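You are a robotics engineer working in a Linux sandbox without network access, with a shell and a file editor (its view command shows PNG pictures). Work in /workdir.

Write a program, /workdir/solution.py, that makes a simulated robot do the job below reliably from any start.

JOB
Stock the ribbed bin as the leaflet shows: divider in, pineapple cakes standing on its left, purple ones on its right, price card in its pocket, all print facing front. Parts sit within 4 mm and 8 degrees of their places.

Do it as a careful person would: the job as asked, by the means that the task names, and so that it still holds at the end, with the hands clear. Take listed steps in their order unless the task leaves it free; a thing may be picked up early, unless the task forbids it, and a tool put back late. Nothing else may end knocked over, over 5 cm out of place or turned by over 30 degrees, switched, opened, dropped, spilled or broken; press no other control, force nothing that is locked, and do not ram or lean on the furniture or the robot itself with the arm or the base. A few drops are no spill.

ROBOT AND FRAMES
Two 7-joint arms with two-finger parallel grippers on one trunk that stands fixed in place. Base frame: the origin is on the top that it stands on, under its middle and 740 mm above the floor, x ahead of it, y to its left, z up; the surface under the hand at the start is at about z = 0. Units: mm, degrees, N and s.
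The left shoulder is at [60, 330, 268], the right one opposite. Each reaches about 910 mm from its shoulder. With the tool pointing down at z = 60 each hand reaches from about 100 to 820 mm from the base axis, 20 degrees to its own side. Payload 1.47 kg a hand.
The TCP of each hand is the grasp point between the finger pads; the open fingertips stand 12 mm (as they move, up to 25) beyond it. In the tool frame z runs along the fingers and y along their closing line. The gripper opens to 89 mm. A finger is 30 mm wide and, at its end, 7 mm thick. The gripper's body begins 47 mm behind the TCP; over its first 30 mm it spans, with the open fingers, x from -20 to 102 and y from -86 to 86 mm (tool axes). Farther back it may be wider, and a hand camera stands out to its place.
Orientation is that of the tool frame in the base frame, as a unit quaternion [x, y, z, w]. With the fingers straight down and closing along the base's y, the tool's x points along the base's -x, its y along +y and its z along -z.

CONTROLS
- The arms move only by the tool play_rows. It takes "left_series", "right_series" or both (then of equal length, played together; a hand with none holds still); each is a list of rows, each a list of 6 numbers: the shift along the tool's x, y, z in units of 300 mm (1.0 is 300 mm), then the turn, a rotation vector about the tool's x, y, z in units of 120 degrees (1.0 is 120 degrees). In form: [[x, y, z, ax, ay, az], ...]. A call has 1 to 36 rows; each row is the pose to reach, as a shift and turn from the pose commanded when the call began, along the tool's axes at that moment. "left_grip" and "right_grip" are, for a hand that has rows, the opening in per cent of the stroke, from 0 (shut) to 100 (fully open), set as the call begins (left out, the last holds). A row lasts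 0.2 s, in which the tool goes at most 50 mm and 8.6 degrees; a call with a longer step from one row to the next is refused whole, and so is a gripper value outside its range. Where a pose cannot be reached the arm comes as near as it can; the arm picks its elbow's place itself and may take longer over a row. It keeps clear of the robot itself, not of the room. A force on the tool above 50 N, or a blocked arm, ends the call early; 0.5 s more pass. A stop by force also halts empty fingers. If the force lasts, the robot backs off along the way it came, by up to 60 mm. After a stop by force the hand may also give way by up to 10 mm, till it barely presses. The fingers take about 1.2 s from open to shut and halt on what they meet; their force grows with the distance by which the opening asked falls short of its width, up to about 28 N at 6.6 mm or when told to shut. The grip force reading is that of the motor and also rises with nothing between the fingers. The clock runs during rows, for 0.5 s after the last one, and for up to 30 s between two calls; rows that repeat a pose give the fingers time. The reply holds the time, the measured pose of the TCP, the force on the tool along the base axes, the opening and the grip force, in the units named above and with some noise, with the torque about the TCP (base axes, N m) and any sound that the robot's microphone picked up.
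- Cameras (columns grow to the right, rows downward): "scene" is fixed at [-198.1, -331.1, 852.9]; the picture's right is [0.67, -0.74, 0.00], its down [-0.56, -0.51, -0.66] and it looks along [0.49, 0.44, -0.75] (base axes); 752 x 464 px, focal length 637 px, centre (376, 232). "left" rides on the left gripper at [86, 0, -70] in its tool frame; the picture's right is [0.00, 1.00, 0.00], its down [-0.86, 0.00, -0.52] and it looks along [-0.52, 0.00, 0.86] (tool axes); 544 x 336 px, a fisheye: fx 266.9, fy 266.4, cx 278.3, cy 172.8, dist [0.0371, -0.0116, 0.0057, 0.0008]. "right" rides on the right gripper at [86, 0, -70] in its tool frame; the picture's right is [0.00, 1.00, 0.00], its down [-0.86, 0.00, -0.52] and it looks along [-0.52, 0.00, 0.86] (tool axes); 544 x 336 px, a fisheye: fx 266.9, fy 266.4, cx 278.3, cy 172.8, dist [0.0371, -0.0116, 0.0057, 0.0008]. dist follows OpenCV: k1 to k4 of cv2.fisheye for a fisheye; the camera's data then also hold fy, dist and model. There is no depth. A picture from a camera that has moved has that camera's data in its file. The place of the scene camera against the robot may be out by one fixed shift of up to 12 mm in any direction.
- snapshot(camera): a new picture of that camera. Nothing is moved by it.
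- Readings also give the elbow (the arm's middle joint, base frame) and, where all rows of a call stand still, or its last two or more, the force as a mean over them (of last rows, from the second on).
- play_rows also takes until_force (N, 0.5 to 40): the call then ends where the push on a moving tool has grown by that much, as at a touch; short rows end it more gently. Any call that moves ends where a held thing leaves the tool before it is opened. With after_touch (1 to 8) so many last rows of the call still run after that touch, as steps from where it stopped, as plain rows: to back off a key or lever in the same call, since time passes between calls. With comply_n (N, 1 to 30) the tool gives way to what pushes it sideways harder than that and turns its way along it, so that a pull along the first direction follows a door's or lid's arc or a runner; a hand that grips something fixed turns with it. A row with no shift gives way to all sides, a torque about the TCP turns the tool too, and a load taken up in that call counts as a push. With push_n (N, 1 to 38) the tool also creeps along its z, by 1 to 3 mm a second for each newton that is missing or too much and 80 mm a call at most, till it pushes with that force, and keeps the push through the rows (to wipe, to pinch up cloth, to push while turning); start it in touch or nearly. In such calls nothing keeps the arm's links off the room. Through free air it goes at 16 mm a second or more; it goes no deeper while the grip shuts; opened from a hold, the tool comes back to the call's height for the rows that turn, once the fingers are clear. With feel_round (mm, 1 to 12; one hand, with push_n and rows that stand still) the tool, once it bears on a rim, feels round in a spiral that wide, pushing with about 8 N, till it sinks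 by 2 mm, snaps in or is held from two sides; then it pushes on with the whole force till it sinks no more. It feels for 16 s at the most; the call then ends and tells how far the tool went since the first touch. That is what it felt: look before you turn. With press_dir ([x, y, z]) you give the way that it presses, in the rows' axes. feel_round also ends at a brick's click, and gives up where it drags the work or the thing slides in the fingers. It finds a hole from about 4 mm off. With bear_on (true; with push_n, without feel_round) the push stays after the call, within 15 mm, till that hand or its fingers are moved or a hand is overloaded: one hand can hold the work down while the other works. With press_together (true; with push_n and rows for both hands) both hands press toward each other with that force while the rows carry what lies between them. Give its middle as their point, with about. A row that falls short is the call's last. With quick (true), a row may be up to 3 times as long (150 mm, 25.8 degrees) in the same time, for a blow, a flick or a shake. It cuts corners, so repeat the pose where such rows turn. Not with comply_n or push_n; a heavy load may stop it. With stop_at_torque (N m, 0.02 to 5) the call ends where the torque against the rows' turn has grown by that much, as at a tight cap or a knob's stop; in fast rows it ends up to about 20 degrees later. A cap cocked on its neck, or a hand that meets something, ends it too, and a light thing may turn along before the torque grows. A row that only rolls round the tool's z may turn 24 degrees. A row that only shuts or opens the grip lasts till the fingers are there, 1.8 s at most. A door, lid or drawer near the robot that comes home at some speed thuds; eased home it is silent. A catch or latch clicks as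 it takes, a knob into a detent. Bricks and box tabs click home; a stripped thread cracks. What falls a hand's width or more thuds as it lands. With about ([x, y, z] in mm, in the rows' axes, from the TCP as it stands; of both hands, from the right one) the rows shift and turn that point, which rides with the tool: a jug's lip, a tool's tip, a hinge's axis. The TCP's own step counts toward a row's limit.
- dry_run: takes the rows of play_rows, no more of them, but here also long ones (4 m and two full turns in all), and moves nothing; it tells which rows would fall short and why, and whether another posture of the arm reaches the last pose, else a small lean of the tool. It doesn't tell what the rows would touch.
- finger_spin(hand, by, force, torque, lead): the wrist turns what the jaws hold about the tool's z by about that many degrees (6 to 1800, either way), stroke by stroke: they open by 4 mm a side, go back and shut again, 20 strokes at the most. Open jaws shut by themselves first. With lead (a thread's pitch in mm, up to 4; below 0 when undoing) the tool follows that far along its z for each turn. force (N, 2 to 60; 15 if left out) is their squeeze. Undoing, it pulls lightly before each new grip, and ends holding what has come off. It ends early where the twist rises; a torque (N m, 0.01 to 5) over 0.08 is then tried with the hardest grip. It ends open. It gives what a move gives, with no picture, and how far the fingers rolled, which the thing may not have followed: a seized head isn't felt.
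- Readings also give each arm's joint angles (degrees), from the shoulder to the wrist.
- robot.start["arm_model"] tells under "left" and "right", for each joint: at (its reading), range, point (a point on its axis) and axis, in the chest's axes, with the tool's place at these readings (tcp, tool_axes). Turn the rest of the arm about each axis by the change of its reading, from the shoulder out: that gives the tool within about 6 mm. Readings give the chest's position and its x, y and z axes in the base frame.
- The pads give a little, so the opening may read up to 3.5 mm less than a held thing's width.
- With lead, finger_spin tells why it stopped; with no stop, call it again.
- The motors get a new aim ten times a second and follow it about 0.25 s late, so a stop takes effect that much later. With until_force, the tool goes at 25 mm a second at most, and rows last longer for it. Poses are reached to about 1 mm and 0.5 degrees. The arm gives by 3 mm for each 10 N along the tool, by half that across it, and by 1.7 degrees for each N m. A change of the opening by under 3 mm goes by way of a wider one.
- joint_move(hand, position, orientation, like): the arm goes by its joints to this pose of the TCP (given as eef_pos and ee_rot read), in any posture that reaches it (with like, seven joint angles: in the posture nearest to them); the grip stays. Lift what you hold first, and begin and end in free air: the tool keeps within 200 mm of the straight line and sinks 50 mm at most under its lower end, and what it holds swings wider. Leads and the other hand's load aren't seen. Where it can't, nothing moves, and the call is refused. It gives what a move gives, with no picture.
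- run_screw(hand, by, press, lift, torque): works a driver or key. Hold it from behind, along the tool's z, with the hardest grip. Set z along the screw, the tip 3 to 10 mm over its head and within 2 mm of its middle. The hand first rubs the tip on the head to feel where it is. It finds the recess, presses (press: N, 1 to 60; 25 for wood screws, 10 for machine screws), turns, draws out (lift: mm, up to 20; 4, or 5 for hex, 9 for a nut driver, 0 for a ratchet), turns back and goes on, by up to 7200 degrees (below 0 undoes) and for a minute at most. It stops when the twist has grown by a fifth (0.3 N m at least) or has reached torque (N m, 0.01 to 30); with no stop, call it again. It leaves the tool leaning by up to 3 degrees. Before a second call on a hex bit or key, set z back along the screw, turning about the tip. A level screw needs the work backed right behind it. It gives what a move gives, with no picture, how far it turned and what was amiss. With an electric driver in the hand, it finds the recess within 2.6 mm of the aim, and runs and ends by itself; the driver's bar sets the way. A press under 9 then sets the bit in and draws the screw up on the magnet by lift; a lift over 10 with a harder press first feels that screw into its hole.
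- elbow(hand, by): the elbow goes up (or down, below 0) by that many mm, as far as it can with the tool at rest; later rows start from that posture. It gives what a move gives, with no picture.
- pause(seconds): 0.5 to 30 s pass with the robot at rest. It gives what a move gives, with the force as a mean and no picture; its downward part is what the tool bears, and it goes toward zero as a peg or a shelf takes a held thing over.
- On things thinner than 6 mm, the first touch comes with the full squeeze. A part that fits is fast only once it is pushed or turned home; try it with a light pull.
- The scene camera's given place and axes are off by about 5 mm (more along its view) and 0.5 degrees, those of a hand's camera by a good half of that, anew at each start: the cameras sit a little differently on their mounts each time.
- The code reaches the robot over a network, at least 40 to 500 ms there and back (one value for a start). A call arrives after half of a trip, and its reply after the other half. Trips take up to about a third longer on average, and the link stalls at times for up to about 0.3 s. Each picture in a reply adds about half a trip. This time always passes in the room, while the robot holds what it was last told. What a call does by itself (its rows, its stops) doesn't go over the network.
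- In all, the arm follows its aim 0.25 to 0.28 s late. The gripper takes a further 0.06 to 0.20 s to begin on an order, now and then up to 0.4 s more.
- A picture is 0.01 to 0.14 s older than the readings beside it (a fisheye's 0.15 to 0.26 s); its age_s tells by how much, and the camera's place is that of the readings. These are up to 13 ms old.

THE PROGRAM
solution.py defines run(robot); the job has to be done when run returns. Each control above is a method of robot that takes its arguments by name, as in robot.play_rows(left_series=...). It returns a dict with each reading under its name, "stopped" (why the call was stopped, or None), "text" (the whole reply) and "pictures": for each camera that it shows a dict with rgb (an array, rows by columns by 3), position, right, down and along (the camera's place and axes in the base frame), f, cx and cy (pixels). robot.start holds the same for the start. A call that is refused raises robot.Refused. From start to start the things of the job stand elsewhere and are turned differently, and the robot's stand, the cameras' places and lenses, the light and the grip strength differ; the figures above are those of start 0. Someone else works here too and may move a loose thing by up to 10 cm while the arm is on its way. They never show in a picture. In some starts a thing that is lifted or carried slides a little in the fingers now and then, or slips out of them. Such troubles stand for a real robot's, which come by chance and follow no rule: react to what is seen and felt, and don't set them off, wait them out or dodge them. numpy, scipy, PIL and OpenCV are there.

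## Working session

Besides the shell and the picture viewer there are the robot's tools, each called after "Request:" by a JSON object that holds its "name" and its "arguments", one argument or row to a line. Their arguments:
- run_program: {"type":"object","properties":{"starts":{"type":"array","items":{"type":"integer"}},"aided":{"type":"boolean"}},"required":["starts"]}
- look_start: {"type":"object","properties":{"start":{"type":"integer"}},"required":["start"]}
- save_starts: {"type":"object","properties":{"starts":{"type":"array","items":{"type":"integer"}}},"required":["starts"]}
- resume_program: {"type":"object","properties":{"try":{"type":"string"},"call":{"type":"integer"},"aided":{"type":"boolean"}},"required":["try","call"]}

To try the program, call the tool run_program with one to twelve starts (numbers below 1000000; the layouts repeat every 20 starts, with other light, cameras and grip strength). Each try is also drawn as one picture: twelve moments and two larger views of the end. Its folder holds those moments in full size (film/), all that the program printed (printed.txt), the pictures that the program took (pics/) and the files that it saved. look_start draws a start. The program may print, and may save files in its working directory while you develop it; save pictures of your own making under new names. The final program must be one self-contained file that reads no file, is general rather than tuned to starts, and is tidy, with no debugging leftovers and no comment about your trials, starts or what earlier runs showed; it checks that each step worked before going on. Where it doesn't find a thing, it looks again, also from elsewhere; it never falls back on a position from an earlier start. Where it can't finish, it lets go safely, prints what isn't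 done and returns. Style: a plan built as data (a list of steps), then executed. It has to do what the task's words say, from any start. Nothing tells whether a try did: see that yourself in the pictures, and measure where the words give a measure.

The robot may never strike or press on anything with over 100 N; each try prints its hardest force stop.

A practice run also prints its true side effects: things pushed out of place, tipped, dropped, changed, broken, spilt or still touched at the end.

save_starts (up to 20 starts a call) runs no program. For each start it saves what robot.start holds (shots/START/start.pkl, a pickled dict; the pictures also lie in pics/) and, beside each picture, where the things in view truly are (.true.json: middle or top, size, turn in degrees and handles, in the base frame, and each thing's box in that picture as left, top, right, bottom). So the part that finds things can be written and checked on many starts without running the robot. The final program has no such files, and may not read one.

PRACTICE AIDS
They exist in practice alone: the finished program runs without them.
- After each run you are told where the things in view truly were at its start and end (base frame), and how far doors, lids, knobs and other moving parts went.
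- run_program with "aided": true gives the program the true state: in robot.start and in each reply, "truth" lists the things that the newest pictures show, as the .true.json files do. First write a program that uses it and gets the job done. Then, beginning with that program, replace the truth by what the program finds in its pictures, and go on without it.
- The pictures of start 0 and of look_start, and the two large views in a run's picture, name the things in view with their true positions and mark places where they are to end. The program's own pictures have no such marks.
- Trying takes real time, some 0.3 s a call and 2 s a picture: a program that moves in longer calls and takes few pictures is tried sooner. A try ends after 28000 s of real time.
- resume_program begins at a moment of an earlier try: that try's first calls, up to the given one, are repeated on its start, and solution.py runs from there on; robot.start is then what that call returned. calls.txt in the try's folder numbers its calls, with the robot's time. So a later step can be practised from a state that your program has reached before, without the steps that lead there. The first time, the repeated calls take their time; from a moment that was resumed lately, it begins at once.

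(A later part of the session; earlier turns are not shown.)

View /workdir/runs/050_start2118/film.png

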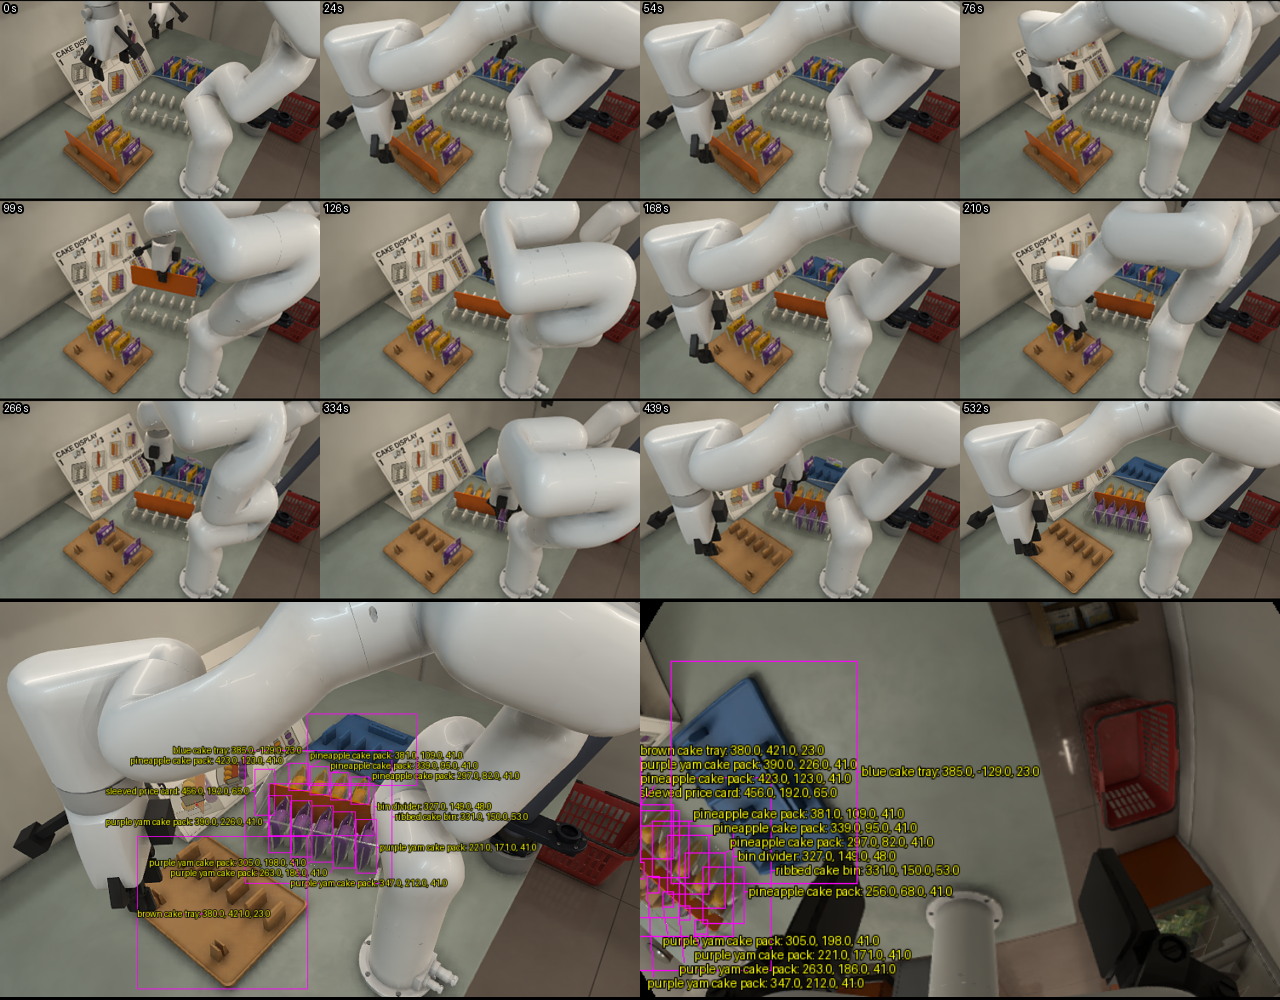

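```bash
cd /workdir && cmp solution.py solution_050.py && wc -l solution.py && python -m py_compile solution.py && echo ok && cat src/evc.py && grep -n "open(\|truth\|imwrite\|\.save(" solution.py | head
```

```text
1678 solution.py
ok
"""Offsets from compact lines: start, bin x y yaw, divider x y, card x y, then the ten packs x y in the listed order."""
import sys,numpy as np
names='U P P U P U P U P U'.split()
for line in sys.stdin:
    v=list(map(float,line.split()))
    if not v: continue
    s,(bx,by,a),pts=v[0],v[1:4],np.array(v[4:]).reshape(-1,2)
    r=np.radians(a+90); R=np.array([[np.cos(r),-np.sin(r)],[np.sin(r),np.cos(r)]]); q=(pts-[bx,by]-R@[8.5,0])@R
    k=np.round(q[2:,0]/44); home=np.vstack([[-4,0],[-139.3,0],np.c_[k*44,[54 if n=='P' else -54 for n in names]]]); d=np.linalg.norm(q-home,axis=1)
    print(int(s),'div %.1f card %.1f packs max %.1f'%(d[0],d[1],d[2:].max()),'all slots' if len({tuple(h) for h in home[2:]})==10 and abs(k).max()==2 else 'SLOTS WRONG', (q-home)[2+d[2:].argmax()].round(1))
```

Request:
{"name": "run_program", "arguments": {
  "starts": [2100,2101,2102,2103,2104,2105,2106,2107,2108,2109]
}}

```text
start 2100: the program ran to its end; ended at 483 s after 309 calls; force stops 0; side effects: none; picture: runs/051_start2100/film.png
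truly, at the start (base frame, mm): ribbed cake bin middle [260.0, 111.0, 53.0], turned -99.0 degrees; bin divider middle [285.0, 426.0, 52.0], turned -90.0 degrees; sleeved price card middle [285.0, -245.0, 37.0], turned -180.0 degrees; purple yam cake pack middle [197.0, 325.0, 45.0], turned -90.0 degrees; pineapple cake pack middle [241.0, 325.0, 45.0], turned -90.0 degrees; pineapple cake pack middle [285.0, 325.0, 45.0], turned 90.0 degrees; purple yam cake pack middle [329.0, 325.0, 45.0], turned -90.0 degrees; pineapple cake pack middle [373.0, 325.0, 45.0], turned -90.0 degrees; purple yam cake pack middle [197.0, -145.0, 45.0], turned 90.0 degrees; pineapple cake pack middle [241.0, -145.0, 45.0], turned -90.0 degrees; purple yam cake pack middle [285.0, -145.0, 45.0], turned -90.0 degrees; pineapple cake pack middle [329.0, -145.0, 45.0], turned -90.0 degrees; purple yam cake pack middle [373.0, -145.0, 45.0], turned -90.0 degrees; cake display leaflet middle [526.0, 90.0, 133.0], turned -90.0 degrees; brown cake tray middle [285.0, 360.0, 23.0], turned -90.0 degrees; blue cake tray middle [285.0, -180.0, 23.0], turned -90.0 degrees
truly, at the end (base frame, mm): ribbed cake bin middle [267.0, 109.0, 53.0], turned -98.0 degrees; bin divider middle [272.0, 109.0, 48.0], turned -98.0 degrees; sleeved price card middle [138.0, 128.0, 65.0], turned -98.0 degrees; purple yam cake pack middle [356.0, 42.0, 41.0], turned -98.0 degrees; pineapple cake pack middle [285.0, 163.0, 41.0], turned -98.0 degrees; pineapple cake pack middle [241.0, 169.0, 41.0], turned -98.0 degrees; purple yam cake pack middle [180.0, 67.0, 41.0], turned -98.0 degrees; pineapple cake pack middle [196.0, 173.0, 41.0], turned -98.0 degrees; purple yam cake pack middle [225.0, 60.0, 41.0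], turned -98.0 degrees; pineapple cake pack middle [328.0, 155.0, 41.0], turned -98.0 degrees; purple yam cake pack middle [312.0, 48.0, 41.0], turned -98.0 degrees; pineapple cake pack middle [372.0, 149.0, 41.0], turned -98.0 degrees; purple yam cake pack middle [268.0, 54.0, 41.0], turned -98.0 degrees; brown cake tray middle [285.0, 360.0, 23.0], turned -90.0 degrees; blue cake tray middle [285.0, -180.0, 23.0], turned -90.0 degrees
Done: divider in its guides
Done: pineapple cake in slot 5 from the front
Done: pineapple cake in slot 4 from the front
Done: pineapple cake in slot 3 from the front
Done: pineapple cake in slot 2 from the front
Done: pineapple cake in slot 1 from the front
Done: purple cake in slot 5 from the front
Done: purple cake in slot 4 from the front
Done: purple cake in slot 3 from the front
Done: purple cake in slot 2 from the front
Done: purple cake in slot 1 from the front
Done: price card in its pocket

start 2101: the program ran to its end; ended at 485 s after 312 calls; force stops 0; side effects: none; picture: runs/051_start2101/film.png
truly, at the start (base frame, mm): ribbed cake bin middle [356.0, 127.0, 53.0], turned -95.0 degrees; bin divider middle [382.0, 504.0, 52.0], turned -93.0 degrees; sleeved price card middle [385.0, -195.0, 37.0], turned -180.0 degrees; purple yam cake pack middle [289.0, 407.0, 45.0], turned -93.0 degrees; pineapple cake pack middle [333.0, 405.0, 45.0], turned -93.0 degrees; pineapple cake pack middle [377.0, 403.0, 45.0], turned 87.0 degrees; purple yam cake pack middle [421.0, 401.0, 45.0], turned -93.0 degrees; pineapple cake pack middle [465.0, 399.0, 45.0], turned -93.0 degrees; purple yam cake pack middle [297.0, -95.0, 45.0], turned 90.0 degrees; pineapple cake pack middle [341.0, -95.0, 45.0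], turned -90.0 degrees; purple yam cake pack middle [385.0, -95.0, 45.0], turned -90.0 degrees; pineapple cake pack middle [429.0, -95.0, 45.0], turned -90.0 degrees; purple yam cake pack middle [473.0, -95.0, 45.0], turned -90.0 degrees; brown cake tray middle [379.0, 438.0, 23.0], turned -93.0 degrees; cake display leaflet middle [626.0, 140.0, 133.0], turned -90.0 degrees; blue cake tray middle [385.0, -130.0, 23.0], turned -90.0 degrees
truly, at the end (base frame, mm): ribbed cake bin middle [361.0, 127.0, 53.0], turned -95.0 degrees; bin divider middle [366.0, 127.0, 48.0], turned -95.0 degrees; sleeved price card middle [231.0, 138.0, 65.0], turned -95.0 degrees; purple yam cake pack middle [278.0, 80.0, 41.0], turned -94.0 degrees; pineapple cake pack middle [332.0, 184.0, 41.0], turned -95.0 degrees; pineapple cake pack middle [376.0, 181.0, 41.0], turned -95.0 degrees; purple yam cake pack middle [323.0, 76.0, 41.0], turned -95.0 degrees; pineapple cake pack middle [286.0, 188.0, 41.0], turned -95.0 degrees; purple yam cake pack middle [409.0, 69.0, 41.0], turned -95.0 degrees; pineapple cake pack middle [463.0, 174.0, 41.0], turned -94.0 degrees; purple yam cake pack middle [454.0, 67.0, 41.0], turned -95.0 degrees; pineapple cake pack middle [420.0, 178.0, 41.0], turned -95.0 degrees; purple yam cake pack middle [366.0, 73.0, 41.0], turned -95.0 degrees; brown cake tray middle [377.0, 438.0, 23.0], turned -93.0 degrees; blue cake tray middle [385.0, -130.0, 23.0], turned -90.0 degrees
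Done: divider in its guides
Done: pineapple cake in slot 5 from the front
Done: pineapple cake in slot 4 from the front
Done: pineapple cake in slot 3 from the front
Done: pineapple cake in slot 2 from the front
Done: pineapple cake in slot 1 from the front
Done: purple cake in slot 5 from the front
Done: purple cake in slot 4 from the front
Done: purple cake in slot 3 from the front
Done: purple cake in slot 2 from the front
Done: purple cake in slot 1 from the front
Done: price card in its pocket

start 2102: the program ran to its end; ended at 493 s after 308 calls; force stops 0; side effects: none; picture: runs/051_start2102/film.png
truly, at the start (base frame, mm): ribbed cake bin middle [359.0, 5.0, 53.0], turned -84.0 degrees; bin divider middle [377.0, 317.0, 52.0], turned -90.0 degrees; sleeved price card middle [385.0, -345.0, 37.0], turned -180.0 degrees; purple yam cake pack middle [289.0, 216.0, 45.0], turned -90.0 degrees; pineapple cake pack middle [333.0, 216.0, 45.0], turned -90.0 degrees; pineapple cake pack middle [377.0, 216.0, 45.0], turned 90.0 degrees; purple yam cake pack middle [421.0, 216.0, 45.0], turned -90.0 degrees; pineapple cake pack middle [465.0, 215.0, 45.0], turned -90.0 degrees; purple yam cake pack middle [297.0, -245.0, 45.0], turned 90.0 degrees; pineapple cake pack middle [341.0, -245.0, 45.0], turned -90.0 degrees; purple yam cake pack middle [385.0, -245.0, 45.0], turned -90.0 degrees; pineapple cake pack middle [429.0, -245.0, 45.0], turned -90.0 degrees; purple yam cake pack middle [473.0, -245.0, 45.0], turned -90.0 degrees; brown cake tray middle [377.0, 251.0, 23.0], turned -90.0 degrees; blue cake tray middle [385.0, -280.0, 23.0], turned -90.0 degrees; cake display leaflet middle [626.0, -10.0, 133.0], turned -90.0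 degrees
truly, at the end (base frame, mm): ribbed cake bin middle [364.0, 7.0, 53.0], turned -85.0 degrees; bin divider middle [369.0, 7.0, 48.0], turned -85.0 degrees; sleeved price card middle [234.0, -6.0, 65.0], turned -84.0 degrees; purple yam cake pack middle [422.0, -42.0, 41.0], turned -84.0 degrees; pineapple cake pack middle [413.0, 64.0, 41.0], turned -85.0 degrees; pineapple cake pack middle [369.0, 59.0, 41.0], turned -85.0 degrees; purple yam cake pack middle [467.0, -38.0, 41.0], turned -85.0 degrees; pineapple cake pack middle [456.0, 69.0, 41.0], turned -85.0 degrees; purple yam cake pack middle [335.0, -50.0, 41.0], turned -85.0 degrees; pineapple cake pack middle [278.0, 54.0, 41.0], turned -85.0 degrees; purple yam cake pack middle [379.0, -46.0, 41.0], turned -85.0 degrees; pineapple cake pack middle [325.0, 56.0, 41.0], turned -85.0 degrees; purple yam cake pack middle [290.0, -54.0, 41.0], turned -85.0 degrees; blue cake tray middle [385.0, -280.0, 23.0], turned -90.0 degrees; brown cake tray middle [377.0, 251.0, 23.0], turned -90.0 degrees
Done: divider in its guides
Done: pineapple cake in slot 5 from the front
Done: pineapple cake in slot 4 from the front
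Done: pineapple cake in slot 3 from the front
Done: pineapple cake in slot 2 from the front
Done: pineapple cake in slot 1 from the front
Done: purple cake in slot 5 from the front
Done: purple cake in slot 4 from the front
Done: purple cake in slot 3 from the front
Done: purple cake in slot 2 from the front
Done: purple cake in slot 1 from the front
Done: price card in its pocket

start 2103: the program ran to its end; ended at 543 s after 302 calls; force stops 0; side effects: none; picture: runs/051_start2103/film.png
truly, at the start (base frame, mm): ribbed cake bin middle [317.0, 119.0, 53.0], turned -94.0 degrees; bin divider middle [335.0, 476.0, 52.0], turned -90.0 degrees; sleeved price card middle [335.0, -195.0, 37.0], turned -180.0 degrees; purple yam cake pack middle [247.0, 375.0, 45.0], turned -90.0 degrees; pineapple cake pack middle [291.0, 375.0, 45.0], turned -90.0 degrees; pineapple cake pack middle [335.0, 375.0, 45.0], turned 90.0 degrees; purple yam cake pack middle [379.0, 375.0, 45.0], turned -90.0 degrees; pineapple cake pack middle [423.0, 375.0, 45.0], turned -90.0 degrees; purple yam cake pack middle [247.0, -95.0, 45.0], turned 90.0 degrees; pineapple cake pack middle [291.0, -95.0, 45.0], turned -90.0 degrees; purple yam cake pack middle [335.0, -95.0, 45.0], turned -90.0 degrees; pineapple cake pack middle [379.0, -95.0, 45.0], turned -90.0 degrees; purple yam cake pack middle [423.0, -95.0, 45.0], turned -90.0 degrees; cake display leaflet middle [582.0, 125.0, 133.0], turned -90.0 degrees; blue cake tray middle [335.0, -130.0, 23.0], turned -90.0 degrees; brown cake tray middle [335.0, 410.0, 23.0], turned -90.0 degrees
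truly, at the end (base frame, mm): ribbed cake bin middle [322.0, 119.0, 53.0], turned -94.0 degrees; bin divider middle [327.0, 119.0, 48.0], turned -94.0 degrees; sleeved price card middle [191.0, 128.0, 65.0], turned -94.0 degrees; purple yam cake pack middle [238.0, 71.0, 41.0], turned -94.0 degrees; pineapple cake pack middle [291.0, 174.0, 41.0], turned -94.0 degrees; pineapple cake pack middle [336.0, 171.0, 41.0], turned -94.0 degrees; purple yam cake pack middle [284.0, 68.0, 41.0], turned -94.0 degrees; pineapple cake pack middle [247.0, 179.0, 41.0], turned -94.0 degrees; purple yam cake pack middle [371.0, 60.0, 41.0], turned -94.0 degrees; pineapple cake pack middle [423.0, 165.0, 41.0], turned -94.0 degrees; purple yam cake pack middle [327.0, 65.0, 41.0], turned -94.0 degrees; pineapple cake pack middle [379.0, 169.0, 41.0], turned -94.0 degrees; purple yam cake pack middle [415.0, 59.0, 41.0], turned -94.0 degrees; brown cake tray middle [335.0, 410.0, 23.0], turned -90.0 degrees; blue cake tray middle [335.0, -129.0, 23.0], turned -90.0 degrees
Done: divider in its guides
Done: pineapple cake in slot 5 from the front
Done: pineapple cake in slot 4 from the front
Done: pineapple cake in slot 3 from the front
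Done: pineapple cake in slot 2 from the front
Done: pineapple cake in slot 1 from the front
Done: purple cake in slot 5 from the front
Done: purple cake in slot 4 from the front
Done: purple cake in slot 3 from the front
Done: purple cake in slot 2 from the front
Done: purple cake in slot 1 from the front
Done: price card in its pocket

start 2104: the program ran to its end; ended at 449 s after 300 calls; force stops 0; side effects: none; picture: runs/051_start2104/film.png
truly, at the start (base frame, mm): ribbed cake bin middle [351.0, 138.0, 53.0], turned -99.0 degrees; bin divider middle [371.0, 493.0, 52.0], turned -87.0 degrees; sleeved price card middle [374.0, -194.0, 37.0], turned 179.0 degrees; purple yam cake pack middle [288.0, 388.0, 45.0], turned -87.0 degrees; pineapple cake pack middle [332.0, 390.0, 45.0], turned -87.0 degrees; pineapple cake pack middle [376.0, 392.0, 45.0], turned 93.0 degrees; purple yam cake pack middle [420.0, 395.0, 45.0], turned -87.0 degrees; pineapple cake pack middle [464.0, 397.0, 45.0], turned -87.0 degrees; purple yam cake pack middle [287.0, -93.0, 45.0], turned 89.0 degrees; pineapple cake pack middle [331.0, -94.0, 45.0], turned -91.0 degrees; purple yam cake pack middle [375.0, -94.0, 45.0], turned -91.0 degrees; pineapple cake pack middle [419.0, -95.0, 45.0], turned -91.0 degrees; purple yam cake pack middle [463.0, -95.0, 45.0], turned -91.0 degrees; cake display leaflet middle [626.0, 140.0, 133.0], turned -90.0 degrees; brown cake tray middle [374.0, 427.0, 23.0], turned -87.0 degrees; blue cake tray middle [375.0, -129.0, 23.0], turned -91.0 degrees
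truly, at the end (base frame, mm): ribbed cake bin middle [357.0, 137.0, 53.0], turned -100.0 degrees; bin divider middle [361.0, 137.0, 48.0], turned -100.0 degrees; sleeved price card middle [228.0, 158.0, 65.0], turned -100.0 degrees; purple yam cake pack middle [314.0, 88.0, 41.0], turned -99.0 degrees; pineapple cake pack middle [375.0, 190.0, 41.0], turned -100.0 degrees; pineapple cake pack middle [332.0, 197.0, 41.0], turned -100.0 degrees; purple yam cake pack middle [269.0, 97.0, 41.0], turned -100.0 degrees; pineapple cake pack middle [287.0, 204.0, 41.0], turned -100.0 degrees; purple yam cake pack middle [444.0, 67.0, 41.0], turned -100.0 degrees; pineapple cake pack middle [462.0, 175.0, 41.0], turned -100.0 degrees; purple yam cake pack middle [401.0, 75.0, 41.0], turned -100.0 degrees; pineapple cake pack middle [419.0, 183.0, 41.0], turned -100.0 degrees; purple yam cake pack middle [358.0, 84.0, 41.0], turned -100.0 degrees; brown cake tray middle [374.0, 427.0, 23.0], turned -87.0 degrees; blue cake tray middle [375.0, -128.0, 23.0], turned -91.0 degrees
Done: divider in its guides
Done: pineapple cake in slot 5 from the front
Done: pineapple cake in slot 4 from the front
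Done: pineapple cake in slot 3 from the front
Done: pineapple cake in slot 2 from the front
Done: pineapple cake in slot 1 from the front
Done: purple cake in slot 5 from the front
Done: purple cake in slot 4 from the front
Done: purple cake in slot 3 from the front
Done: purple cake in slot 2 from the front
Done: purple cake in slot 1 from the front
Done: price card in its pocket

start 2105: the program ran to its end; ended at 526 s after 333 calls; force stops 0; side effects: none; picture: runs/051_start2105/film.png
truly, at the start (base frame, mm): ribbed cake bin middle [284.0, 152.0, 53.0], turned -101.0 degrees; bin divider middle [335.0, 476.0, 52.0], turned -90.0 degrees; sleeved price card middle [335.0, -195.0, 37.0], turned -180.0 degrees; purple yam cake pack middle [247.0, 375.0, 45.0], turned -90.0 degrees; pineapple cake pack middle [291.0, 375.0, 45.0], turned -90.0 degrees; pineapple cake pack middle [335.0, 375.0, 45.0], turned 90.0 degrees; purple yam cake pack middle [379.0, 375.0, 45.0], turned -90.0 degrees; pineapple cake pack middle [423.0, 375.0, 45.0], turned -90.0 degrees; purple yam cake pack middle [247.0, -95.0, 45.0], turned 90.0 degrees; pineapple cake pack middle [291.0, -95.0, 45.0], turned -90.0 degrees; purple yam cake pack middle [335.0, -95.0, 45.0], turned -90.0 degrees; pineapple cake pack middle [379.0, -95.0, 45.0], turned -90.0 degrees; purple yam cake pack middle [423.0, -95.0, 45.0], turned -90.0 degrees; brown cake tray middle [335.0, 410.0, 23.0], turned -90.0 degrees; cake display leaflet middle [582.0, 154.0, 133.0], turned -91.0 degrees; blue cake tray middle [335.0, -130.0, 23.0], turned -90.0 degrees
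truly, at the end (base frame, mm): ribbed cake bin middle [287.0, 152.0, 53.0], turned -101.0 degrees; bin divider middle [293.0, 151.0, 48.0], turned -101.0 degrees; sleeved price card middle [159.0, 178.0, 65.0], turned -101.0 degrees; purple yam cake pack middle [199.0, 115.0, 41.0], turned -101.0 degrees; pineapple cake pack middle [307.0, 203.0, 41.0], turned -101.0 degrees; pineapple cake pack middle [265.0, 213.0, 41.0], turned -101.0 degrees; purple yam cake pack middle [243.0, 105.0, 41.0], turned -101.0 degrees; pineapple cake pack middle [220.0, 220.0, 41.0], turned -101.0 degrees; purple yam cake pack middle [287.0, 99.0, 41.0], turned -101.0 degrees; pineapple cake pack middle [394.0, 185.0, 41.0], turned -101.0 degrees; purple yam cake pack middle [373.0, 81.0, 41.0], turned -101.0 degrees; pineapple cake pack middle [350.0, 196.0, 41.0], turned -101.0 degrees; purple yam cake pack middle [330.0, 90.0, 41.0], turned -101.0 degrees; brown cake tray middle [335.0, 410.0, 23.0], turned -90.0 degrees; blue cake tray middle [335.0, -128.0, 23.0], turned -90.0 degrees
Done: divider in its guides
The pineapple slipped out of the fingers.
Done: pineapple cake in slot 5 from the front
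Done: pineapple cake in slot 4 from the front
Done: pineapple cake in slot 3 from the front
Done: pineapple cake in slot 2 from the front
Done: pineapple cake in slot 1 from the front
Done: purple cake in slot 5 from the front
Done: purple cake in slot 4 from the front
Done: purple cake in slot 3 from the front
Done: purple cake in slot 2 from the front
Done: purple cake in slot 1 from the front
Done: price card in its pocket

start 2106: the program ran to its end; ended at 434 s after 300 calls; force stops 0; side effects: none; picture: runs/051_start2106/film.png
truly, at the start (base frame, mm): ribbed cake bin middle [347.0, 150.0, 53.0], turned -82.0 degrees; bin divider middle [377.0, 486.0, 52.0], turned -90.0 degrees; sleeved price card middle [376.0, -190.0, 37.0], turned 178.0 degrees; purple yam cake pack middle [288.0, 385.0, 45.0], turned -90.0 degrees; pineapple cake pack middle [332.0, 385.0, 45.0], turned -90.0 degrees; pineapple cake pack middle [376.0, 385.0, 45.0], turned 90.0 degrees; purple yam cake pack middle [420.0, 385.0, 45.0], turned -90.0 degrees; pineapple cake pack middle [464.0, 385.0, 45.0], turned -90.0 degrees; purple yam cake pack middle [291.0, -87.0, 45.0], turned 88.0 degrees; pineapple cake pack middle [335.0, -89.0, 45.0], turned -92.0 degrees; purple yam cake pack middle [379.0, -90.0, 45.0], turned -92.0 degrees; pineapple cake pack middle [423.0, -91.0, 45.0], turned -92.0 degrees; purple yam cake pack middle [467.0, -93.0, 45.0], turned -92.0 degrees; brown cake tray middle [376.0, 420.0, 23.0], turned -90.0 degrees; cake display leaflet middle [634.0, 130.0, 133.0], turned -89.0 degrees; blue cake tray middle [378.0, -125.0, 23.0], turned -92.0 degrees
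truly, at the end (base frame, mm): ribbed cake bin middle [351.0, 150.0, 53.0], turned -82.0 degrees; bin divider middle [355.0, 151.0, 48.0], turned -82.0 degrees; sleeved price card middle [221.0, 132.0, 65.0], turned -82.0 degrees; purple yam cake pack middle [369.0, 96.0, 41.0], turned -82.0 degrees; pineapple cake pack middle [307.0, 198.0, 41.0], turned -82.0 degrees; pineapple cake pack middle [353.0, 204.0, 41.0], turned -82.0 degrees; purple yam cake pack middle [325.0, 90.0, 41.0], turned -82.0 degrees; pineapple cake pack middle [264.0, 193.0, 41.0], turned -82.0 degrees; purple yam cake pack middle [455.0, 112.0, 41.0], turned -82.0 degrees; pineapple cake pack middle [440.0, 218.0, 41.0], turned -82.0 degrees; purple yam cake pack middle [412.0, 106.0, 41.0], turned -82.0 degrees; pineapple cake pack middle [397.0, 211.0, 41.0], turned -82.0 degrees; purple yam cake pack middle [279.0, 86.0, 41.0], turned -82.0 degrees; brown cake tray middle [376.0, 420.0, 23.0], turned -90.0 degrees; blue cake tray middle [378.0, -124.0, 23.0], turned -92.0 degrees
Done: divider in its guides
Done: pineapple cake in slot 5 from the front
Done: pineapple cake in slot 4 from the front
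Done: pineapple cake in slot 3 from the front
Done: pineapple cake in slot 2 from the front
Done: pineapple cake in slot 1 from the front
Done: purple cake in slot 5 from the front
Done: purple cake in slot 4 from the front
Done: purple cake in slot 3 from the front
Done: purple cake in slot 2 from the front
Done: purple cake in slot 1 from the front
Done: price card in its pocket

start 2107: the program ran to its end; ended at 161 s after 118 calls; force stops 0; side effects: none; picture: runs/051_start2107/film.png
truly, at the start (base frame, mm): ribbed cake bin middle [333.0, 115.0, 53.0], turned -99.0 degrees; bin divider middle [385.0, 426.0, 52.0], turned -90.0 degrees; sleeved price card middle [385.0, -245.0, 37.0], turned -180.0 degrees; purple yam cake pack middle [297.0, 325.0, 45.0], turned -90.0 degrees; pineapple cake pack middle [341.0, 325.0, 45.0], turned -90.0 degrees; pineapple cake pack middle [385.0, 325.0, 45.0], turned 90.0 degrees; purple yam cake pack middle [429.0, 325.0, 45.0], turned -90.0 degrees; pineapple cake pack middle [473.0, 325.0, 45.0], turned -90.0 degrees; purple yam cake pack middle [297.0, -145.0, 45.0], turned 90.0 degrees; pineapple cake pack middle [341.0, -145.0, 45.0], turned -90.0 degrees; purple yam cake pack middle [385.0, -145.0, 45.0], turned -90.0 degrees; pineapple cake pack middle [429.0, -145.0, 45.0], turned -90.0 degrees; purple yam cake pack middle [473.0, -145.0, 45.0], turned -90.0 degrees; cake display leaflet middle [631.0, 101.0, 133.0], turned -91.0 degrees; brown cake tray middle [385.0, 360.0, 23.0], turned -90.0 degrees; blue cake tray middle [385.0, -180.0, 23.0], turned -90.0 degrees
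truly, at the end (base frame, mm): ribbed cake bin middle [361.0, 117.0, 53.0], turned -101.0 degrees; bin divider middle [396.0, 260.0, 42.0], turned 89.0 degrees; sleeved price card middle [385.0, -245.0, 37.0], turned -180.0 degrees; purple yam cake pack middle [298.0, 326.0, 45.0], turned -90.0 degrees; pineapple cake pack middle [341.0, 325.0, 45.0], turned -90.0 degrees; pineapple cake pack middle [385.0, 325.0, 45.0], turned 90.0 degrees; purple yam cake pack middle [429.0, 325.0, 45.0], turned -90.0 degrees; pineapple cake pack middle [473.0, 325.0, 45.0], turned -90.0 degrees; purple yam cake pack middle [297.0, -145.0, 45.0], turned 90.0 degrees; pineapple cake pack middle [341.0, -145.0, 45.0], turned -90.0 degrees; purple yam cake pack middle [385.0, -145.0, 45.0], turned -90.0 degrees; pineapple cake pack middle [429.0, -145.0, 45.0], turned -90.0 degrees; purple yam cake pack middle [473.0, -145.0, 45.0], turned -90.0 degrees; brown cake tray middle [385.0, 360.0, 23.0], turned -90.0 degrees; blue cake tray middle [385.0, -180.0, 23.0], turned -90.0 degrees
The divider slipped out of the fingers.
The divider did not go in and is put back.
Stopped: lost: divider. Not done: divider in its guides; pineapple cake in slot 5 from the front; pineapple cake in slot 4 from the front; pineapple cake in slot 3 from the front; pineapple cake in slot 2 from the front; pineapple cake in slot 1 from the front; purple cake in slot 5 from the front; purple cake in slot 4 from the front; purple cake in slot 3 from the front; purple cake in slot 2 from the front; purple cake in slot 1 from the front; price card in its pocket

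start 2108: the program ran to its end; ended at 495 s after 306 calls; force stops 0; side effects: none; picture: runs/051_start2108/film.png
truly, at the start (base frame, mm): ribbed cake bin middle [331.0, 164.0, 53.0], turned -95.0 degrees; bin divider middle [370.0, 529.0, 52.0], turned -86.0 degrees; sleeved price card middle [385.0, -145.0, 37.0], turned -180.0 degrees; purple yam cake pack middle [289.0, 422.0, 45.0], turned -86.0 degrees; pineapple cake pack middle [333.0, 425.0, 45.0], turned -86.0 degrees; pineapple cake pack middle [376.0, 428.0, 45.0], turned 94.0 degrees; purple yam cake pack middle [420.0, 431.0, 45.0], turned -86.0 degrees; pineapple cake pack middle [464.0, 434.0, 45.0], turned -86.0 degrees; purple yam cake pack middle [297.0, -45.0, 45.0], turned 90.0 degrees; pineapple cake pack middle [341.0, -45.0, 45.0], turned -90.0 degrees; purple yam cake pack middle [385.0, -45.0, 45.0], turned -90.0 degrees; pineapple cake pack middle [429.0, -45.0, 45.0], turned -90.0 degrees; purple yam cake pack middle [473.0, -45.0, 45.0], turned -90.0 degrees; brown cake tray middle [374.0, 463.0, 23.0], turned -86.0 degrees; cake display leaflet middle [626.0, 190.0, 133.0], turned -90.0 degrees; blue cake tray middle [385.0, -80.0, 23.0], turned -90.0 degrees
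truly, at the end (base frame, mm): ribbed cake bin middle [339.0, 164.0, 53.0], turned -96.0 degrees; bin divider middle [343.0, 163.0, 48.0], turned -96.0 degrees; sleeved price card middle [209.0, 176.0, 65.0], turned -96.0 degrees; purple yam cake pack middle [299.0, 114.0, 41.0], turned -96.0 degrees; pineapple cake pack middle [310.0, 220.0, 41.0], turned -96.0 degrees; pineapple cake pack middle [352.0, 215.0, 41.0], turned -96.0 degrees; purple yam cake pack middle [343.0, 107.0, 41.0], turned -96.0 degrees; pineapple cake pack middle [264.0, 226.0, 41.0], turned -96.0 degrees; purple yam cake pack middle [430.0, 99.0, 41.0], turned -96.0 degrees; pineapple cake pack middle [439.0, 207.0, 41.0], turned -96.0 degrees; purple yam cake pack middle [387.0, 104.0, 41.0], turned -96.0 degrees; pineapple cake pack middle [396.0, 213.0, 41.0], turned -96.0 degrees; purple yam cake pack middle [255.0, 119.0, 41.0], turned -96.0 degrees; brown cake tray middle [374.0, 463.0, 23.0], turned -86.0 degrees
Done: divider in its guides
Done: pineapple cake in slot 5 from the front
Done: pineapple cake in slot 4 from the front
Done: pineapple cake in slot 3 from the front
Done: pineapple cake in slot 2 from the front
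Done: pineapple cake in slot 1 from the front
Done: purple cake in slot 5 from the front
Done: purple cake in slot 4 from the front
Done: purple cake in slot 3 from the front
Done: purple cake in slot 2 from the front
Done: purple cake in slot 1 from the front
Done: price card in its pocket

start 2109: the program ran to its end; ended at 525 s after 300 calls; force stops 0; side effects: none; picture: runs/051_start2109/film.png
truly, at the start (base frame, mm): ribbed cake bin middle [294.0, 181.0, 53.0], turned -77.0 degrees; bin divider middle [323.0, 527.0, 52.0], turned -89.0 degrees; sleeved price card middle [335.0, -145.0, 37.0], turned -180.0 degrees; purple yam cake pack middle [237.0, 424.0, 45.0], turned -89.0 degrees; pineapple cake pack middle [281.0, 425.0, 45.0], turned -89.0 degrees; pineapple cake pack middle [325.0, 427.0, 45.0], turned 91.0 degrees; purple yam cake pack middle [369.0, 428.0, 45.0], turned -89.0 degrees; pineapple cake pack middle [413.0, 429.0, 45.0], turned -89.0 degrees; purple yam cake pack middle [247.0, -45.0, 45.0], turned 90.0 degrees; pineapple cake pack middle [291.0, -45.0, 45.0], turned -90.0 degrees; purple yam cake pack middle [335.0, -45.0, 45.0], turned -90.0 degrees; pineapple cake pack middle [379.0, -45.0, 45.0], turned -90.0 degrees; purple yam cake pack middle [423.0, -45.0, 45.0], turned -90.0 degrees; brown cake tray middle [325.0, 462.0, 23.0], turned -89.0 degrees; blue cake tray middle [335.0, -80.0, 23.0], turned -90.0 degrees; cake display leaflet middle [576.0, 190.0, 133.0], turned -90.0 degrees
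truly, at the end (base frame, mm): ribbed cake bin middle [299.0, 183.0, 53.0], turned -77.0 degrees; bin divider middle [304.0, 183.0, 48.0], turned -77.0 degrees; sleeved price card middle [172.0, 153.0, 65.0], turned -77.0 degrees; purple yam cake pack middle [321.0, 131.0, 41.0], turned -77.0 degrees; pineapple cake pack middle [297.0, 237.0, 41.0], turned -77.0 degrees; pineapple cake pack middle [382.0, 257.0, 41.0], turned -77.0 degrees; purple yam cake pack middle [364.0, 141.0, 41.0], turned -77.0 degrees; pineapple cake pack middle [254.0, 227.0, 41.0], turned -77.0 degrees; purple yam cake pack middle [407.0, 153.0, 41.0], turned -77.0 degrees; pineapple cake pack middle [338.0, 247.0, 41.0], turned -77.0 degrees; purple yam cake pack middle [279.0, 121.0, 41.0], turned -77.0 degrees; pineapple cake pack middle [210.0, 216.0, 41.0], turned -77.0 degrees; purple yam cake pack middle [234.0, 112.0, 41.0], turned -77.0 degrees; brown cake tray middle [325.0, 462.0, 23.0], turned -89.0 degrees
Done: divider in its guides
Done: pineapple cake in slot 5 from the front
Done: pineapple cake in slot 4 from the front
Done: pineapple cake in slot 3 from the front
Done: pineapple cake in slot 2 from the front
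Done: pineapple cake in slot 1 from the front
Done: purple cake in slot 5 from the front
Done: purple cake in slot 4 from the front
Done: purple cake in slot 3 from the front
Done: purple cake in slot 2 from the front
Done: purple cake in slot 1 from the front
Done: price card in its pocket
```

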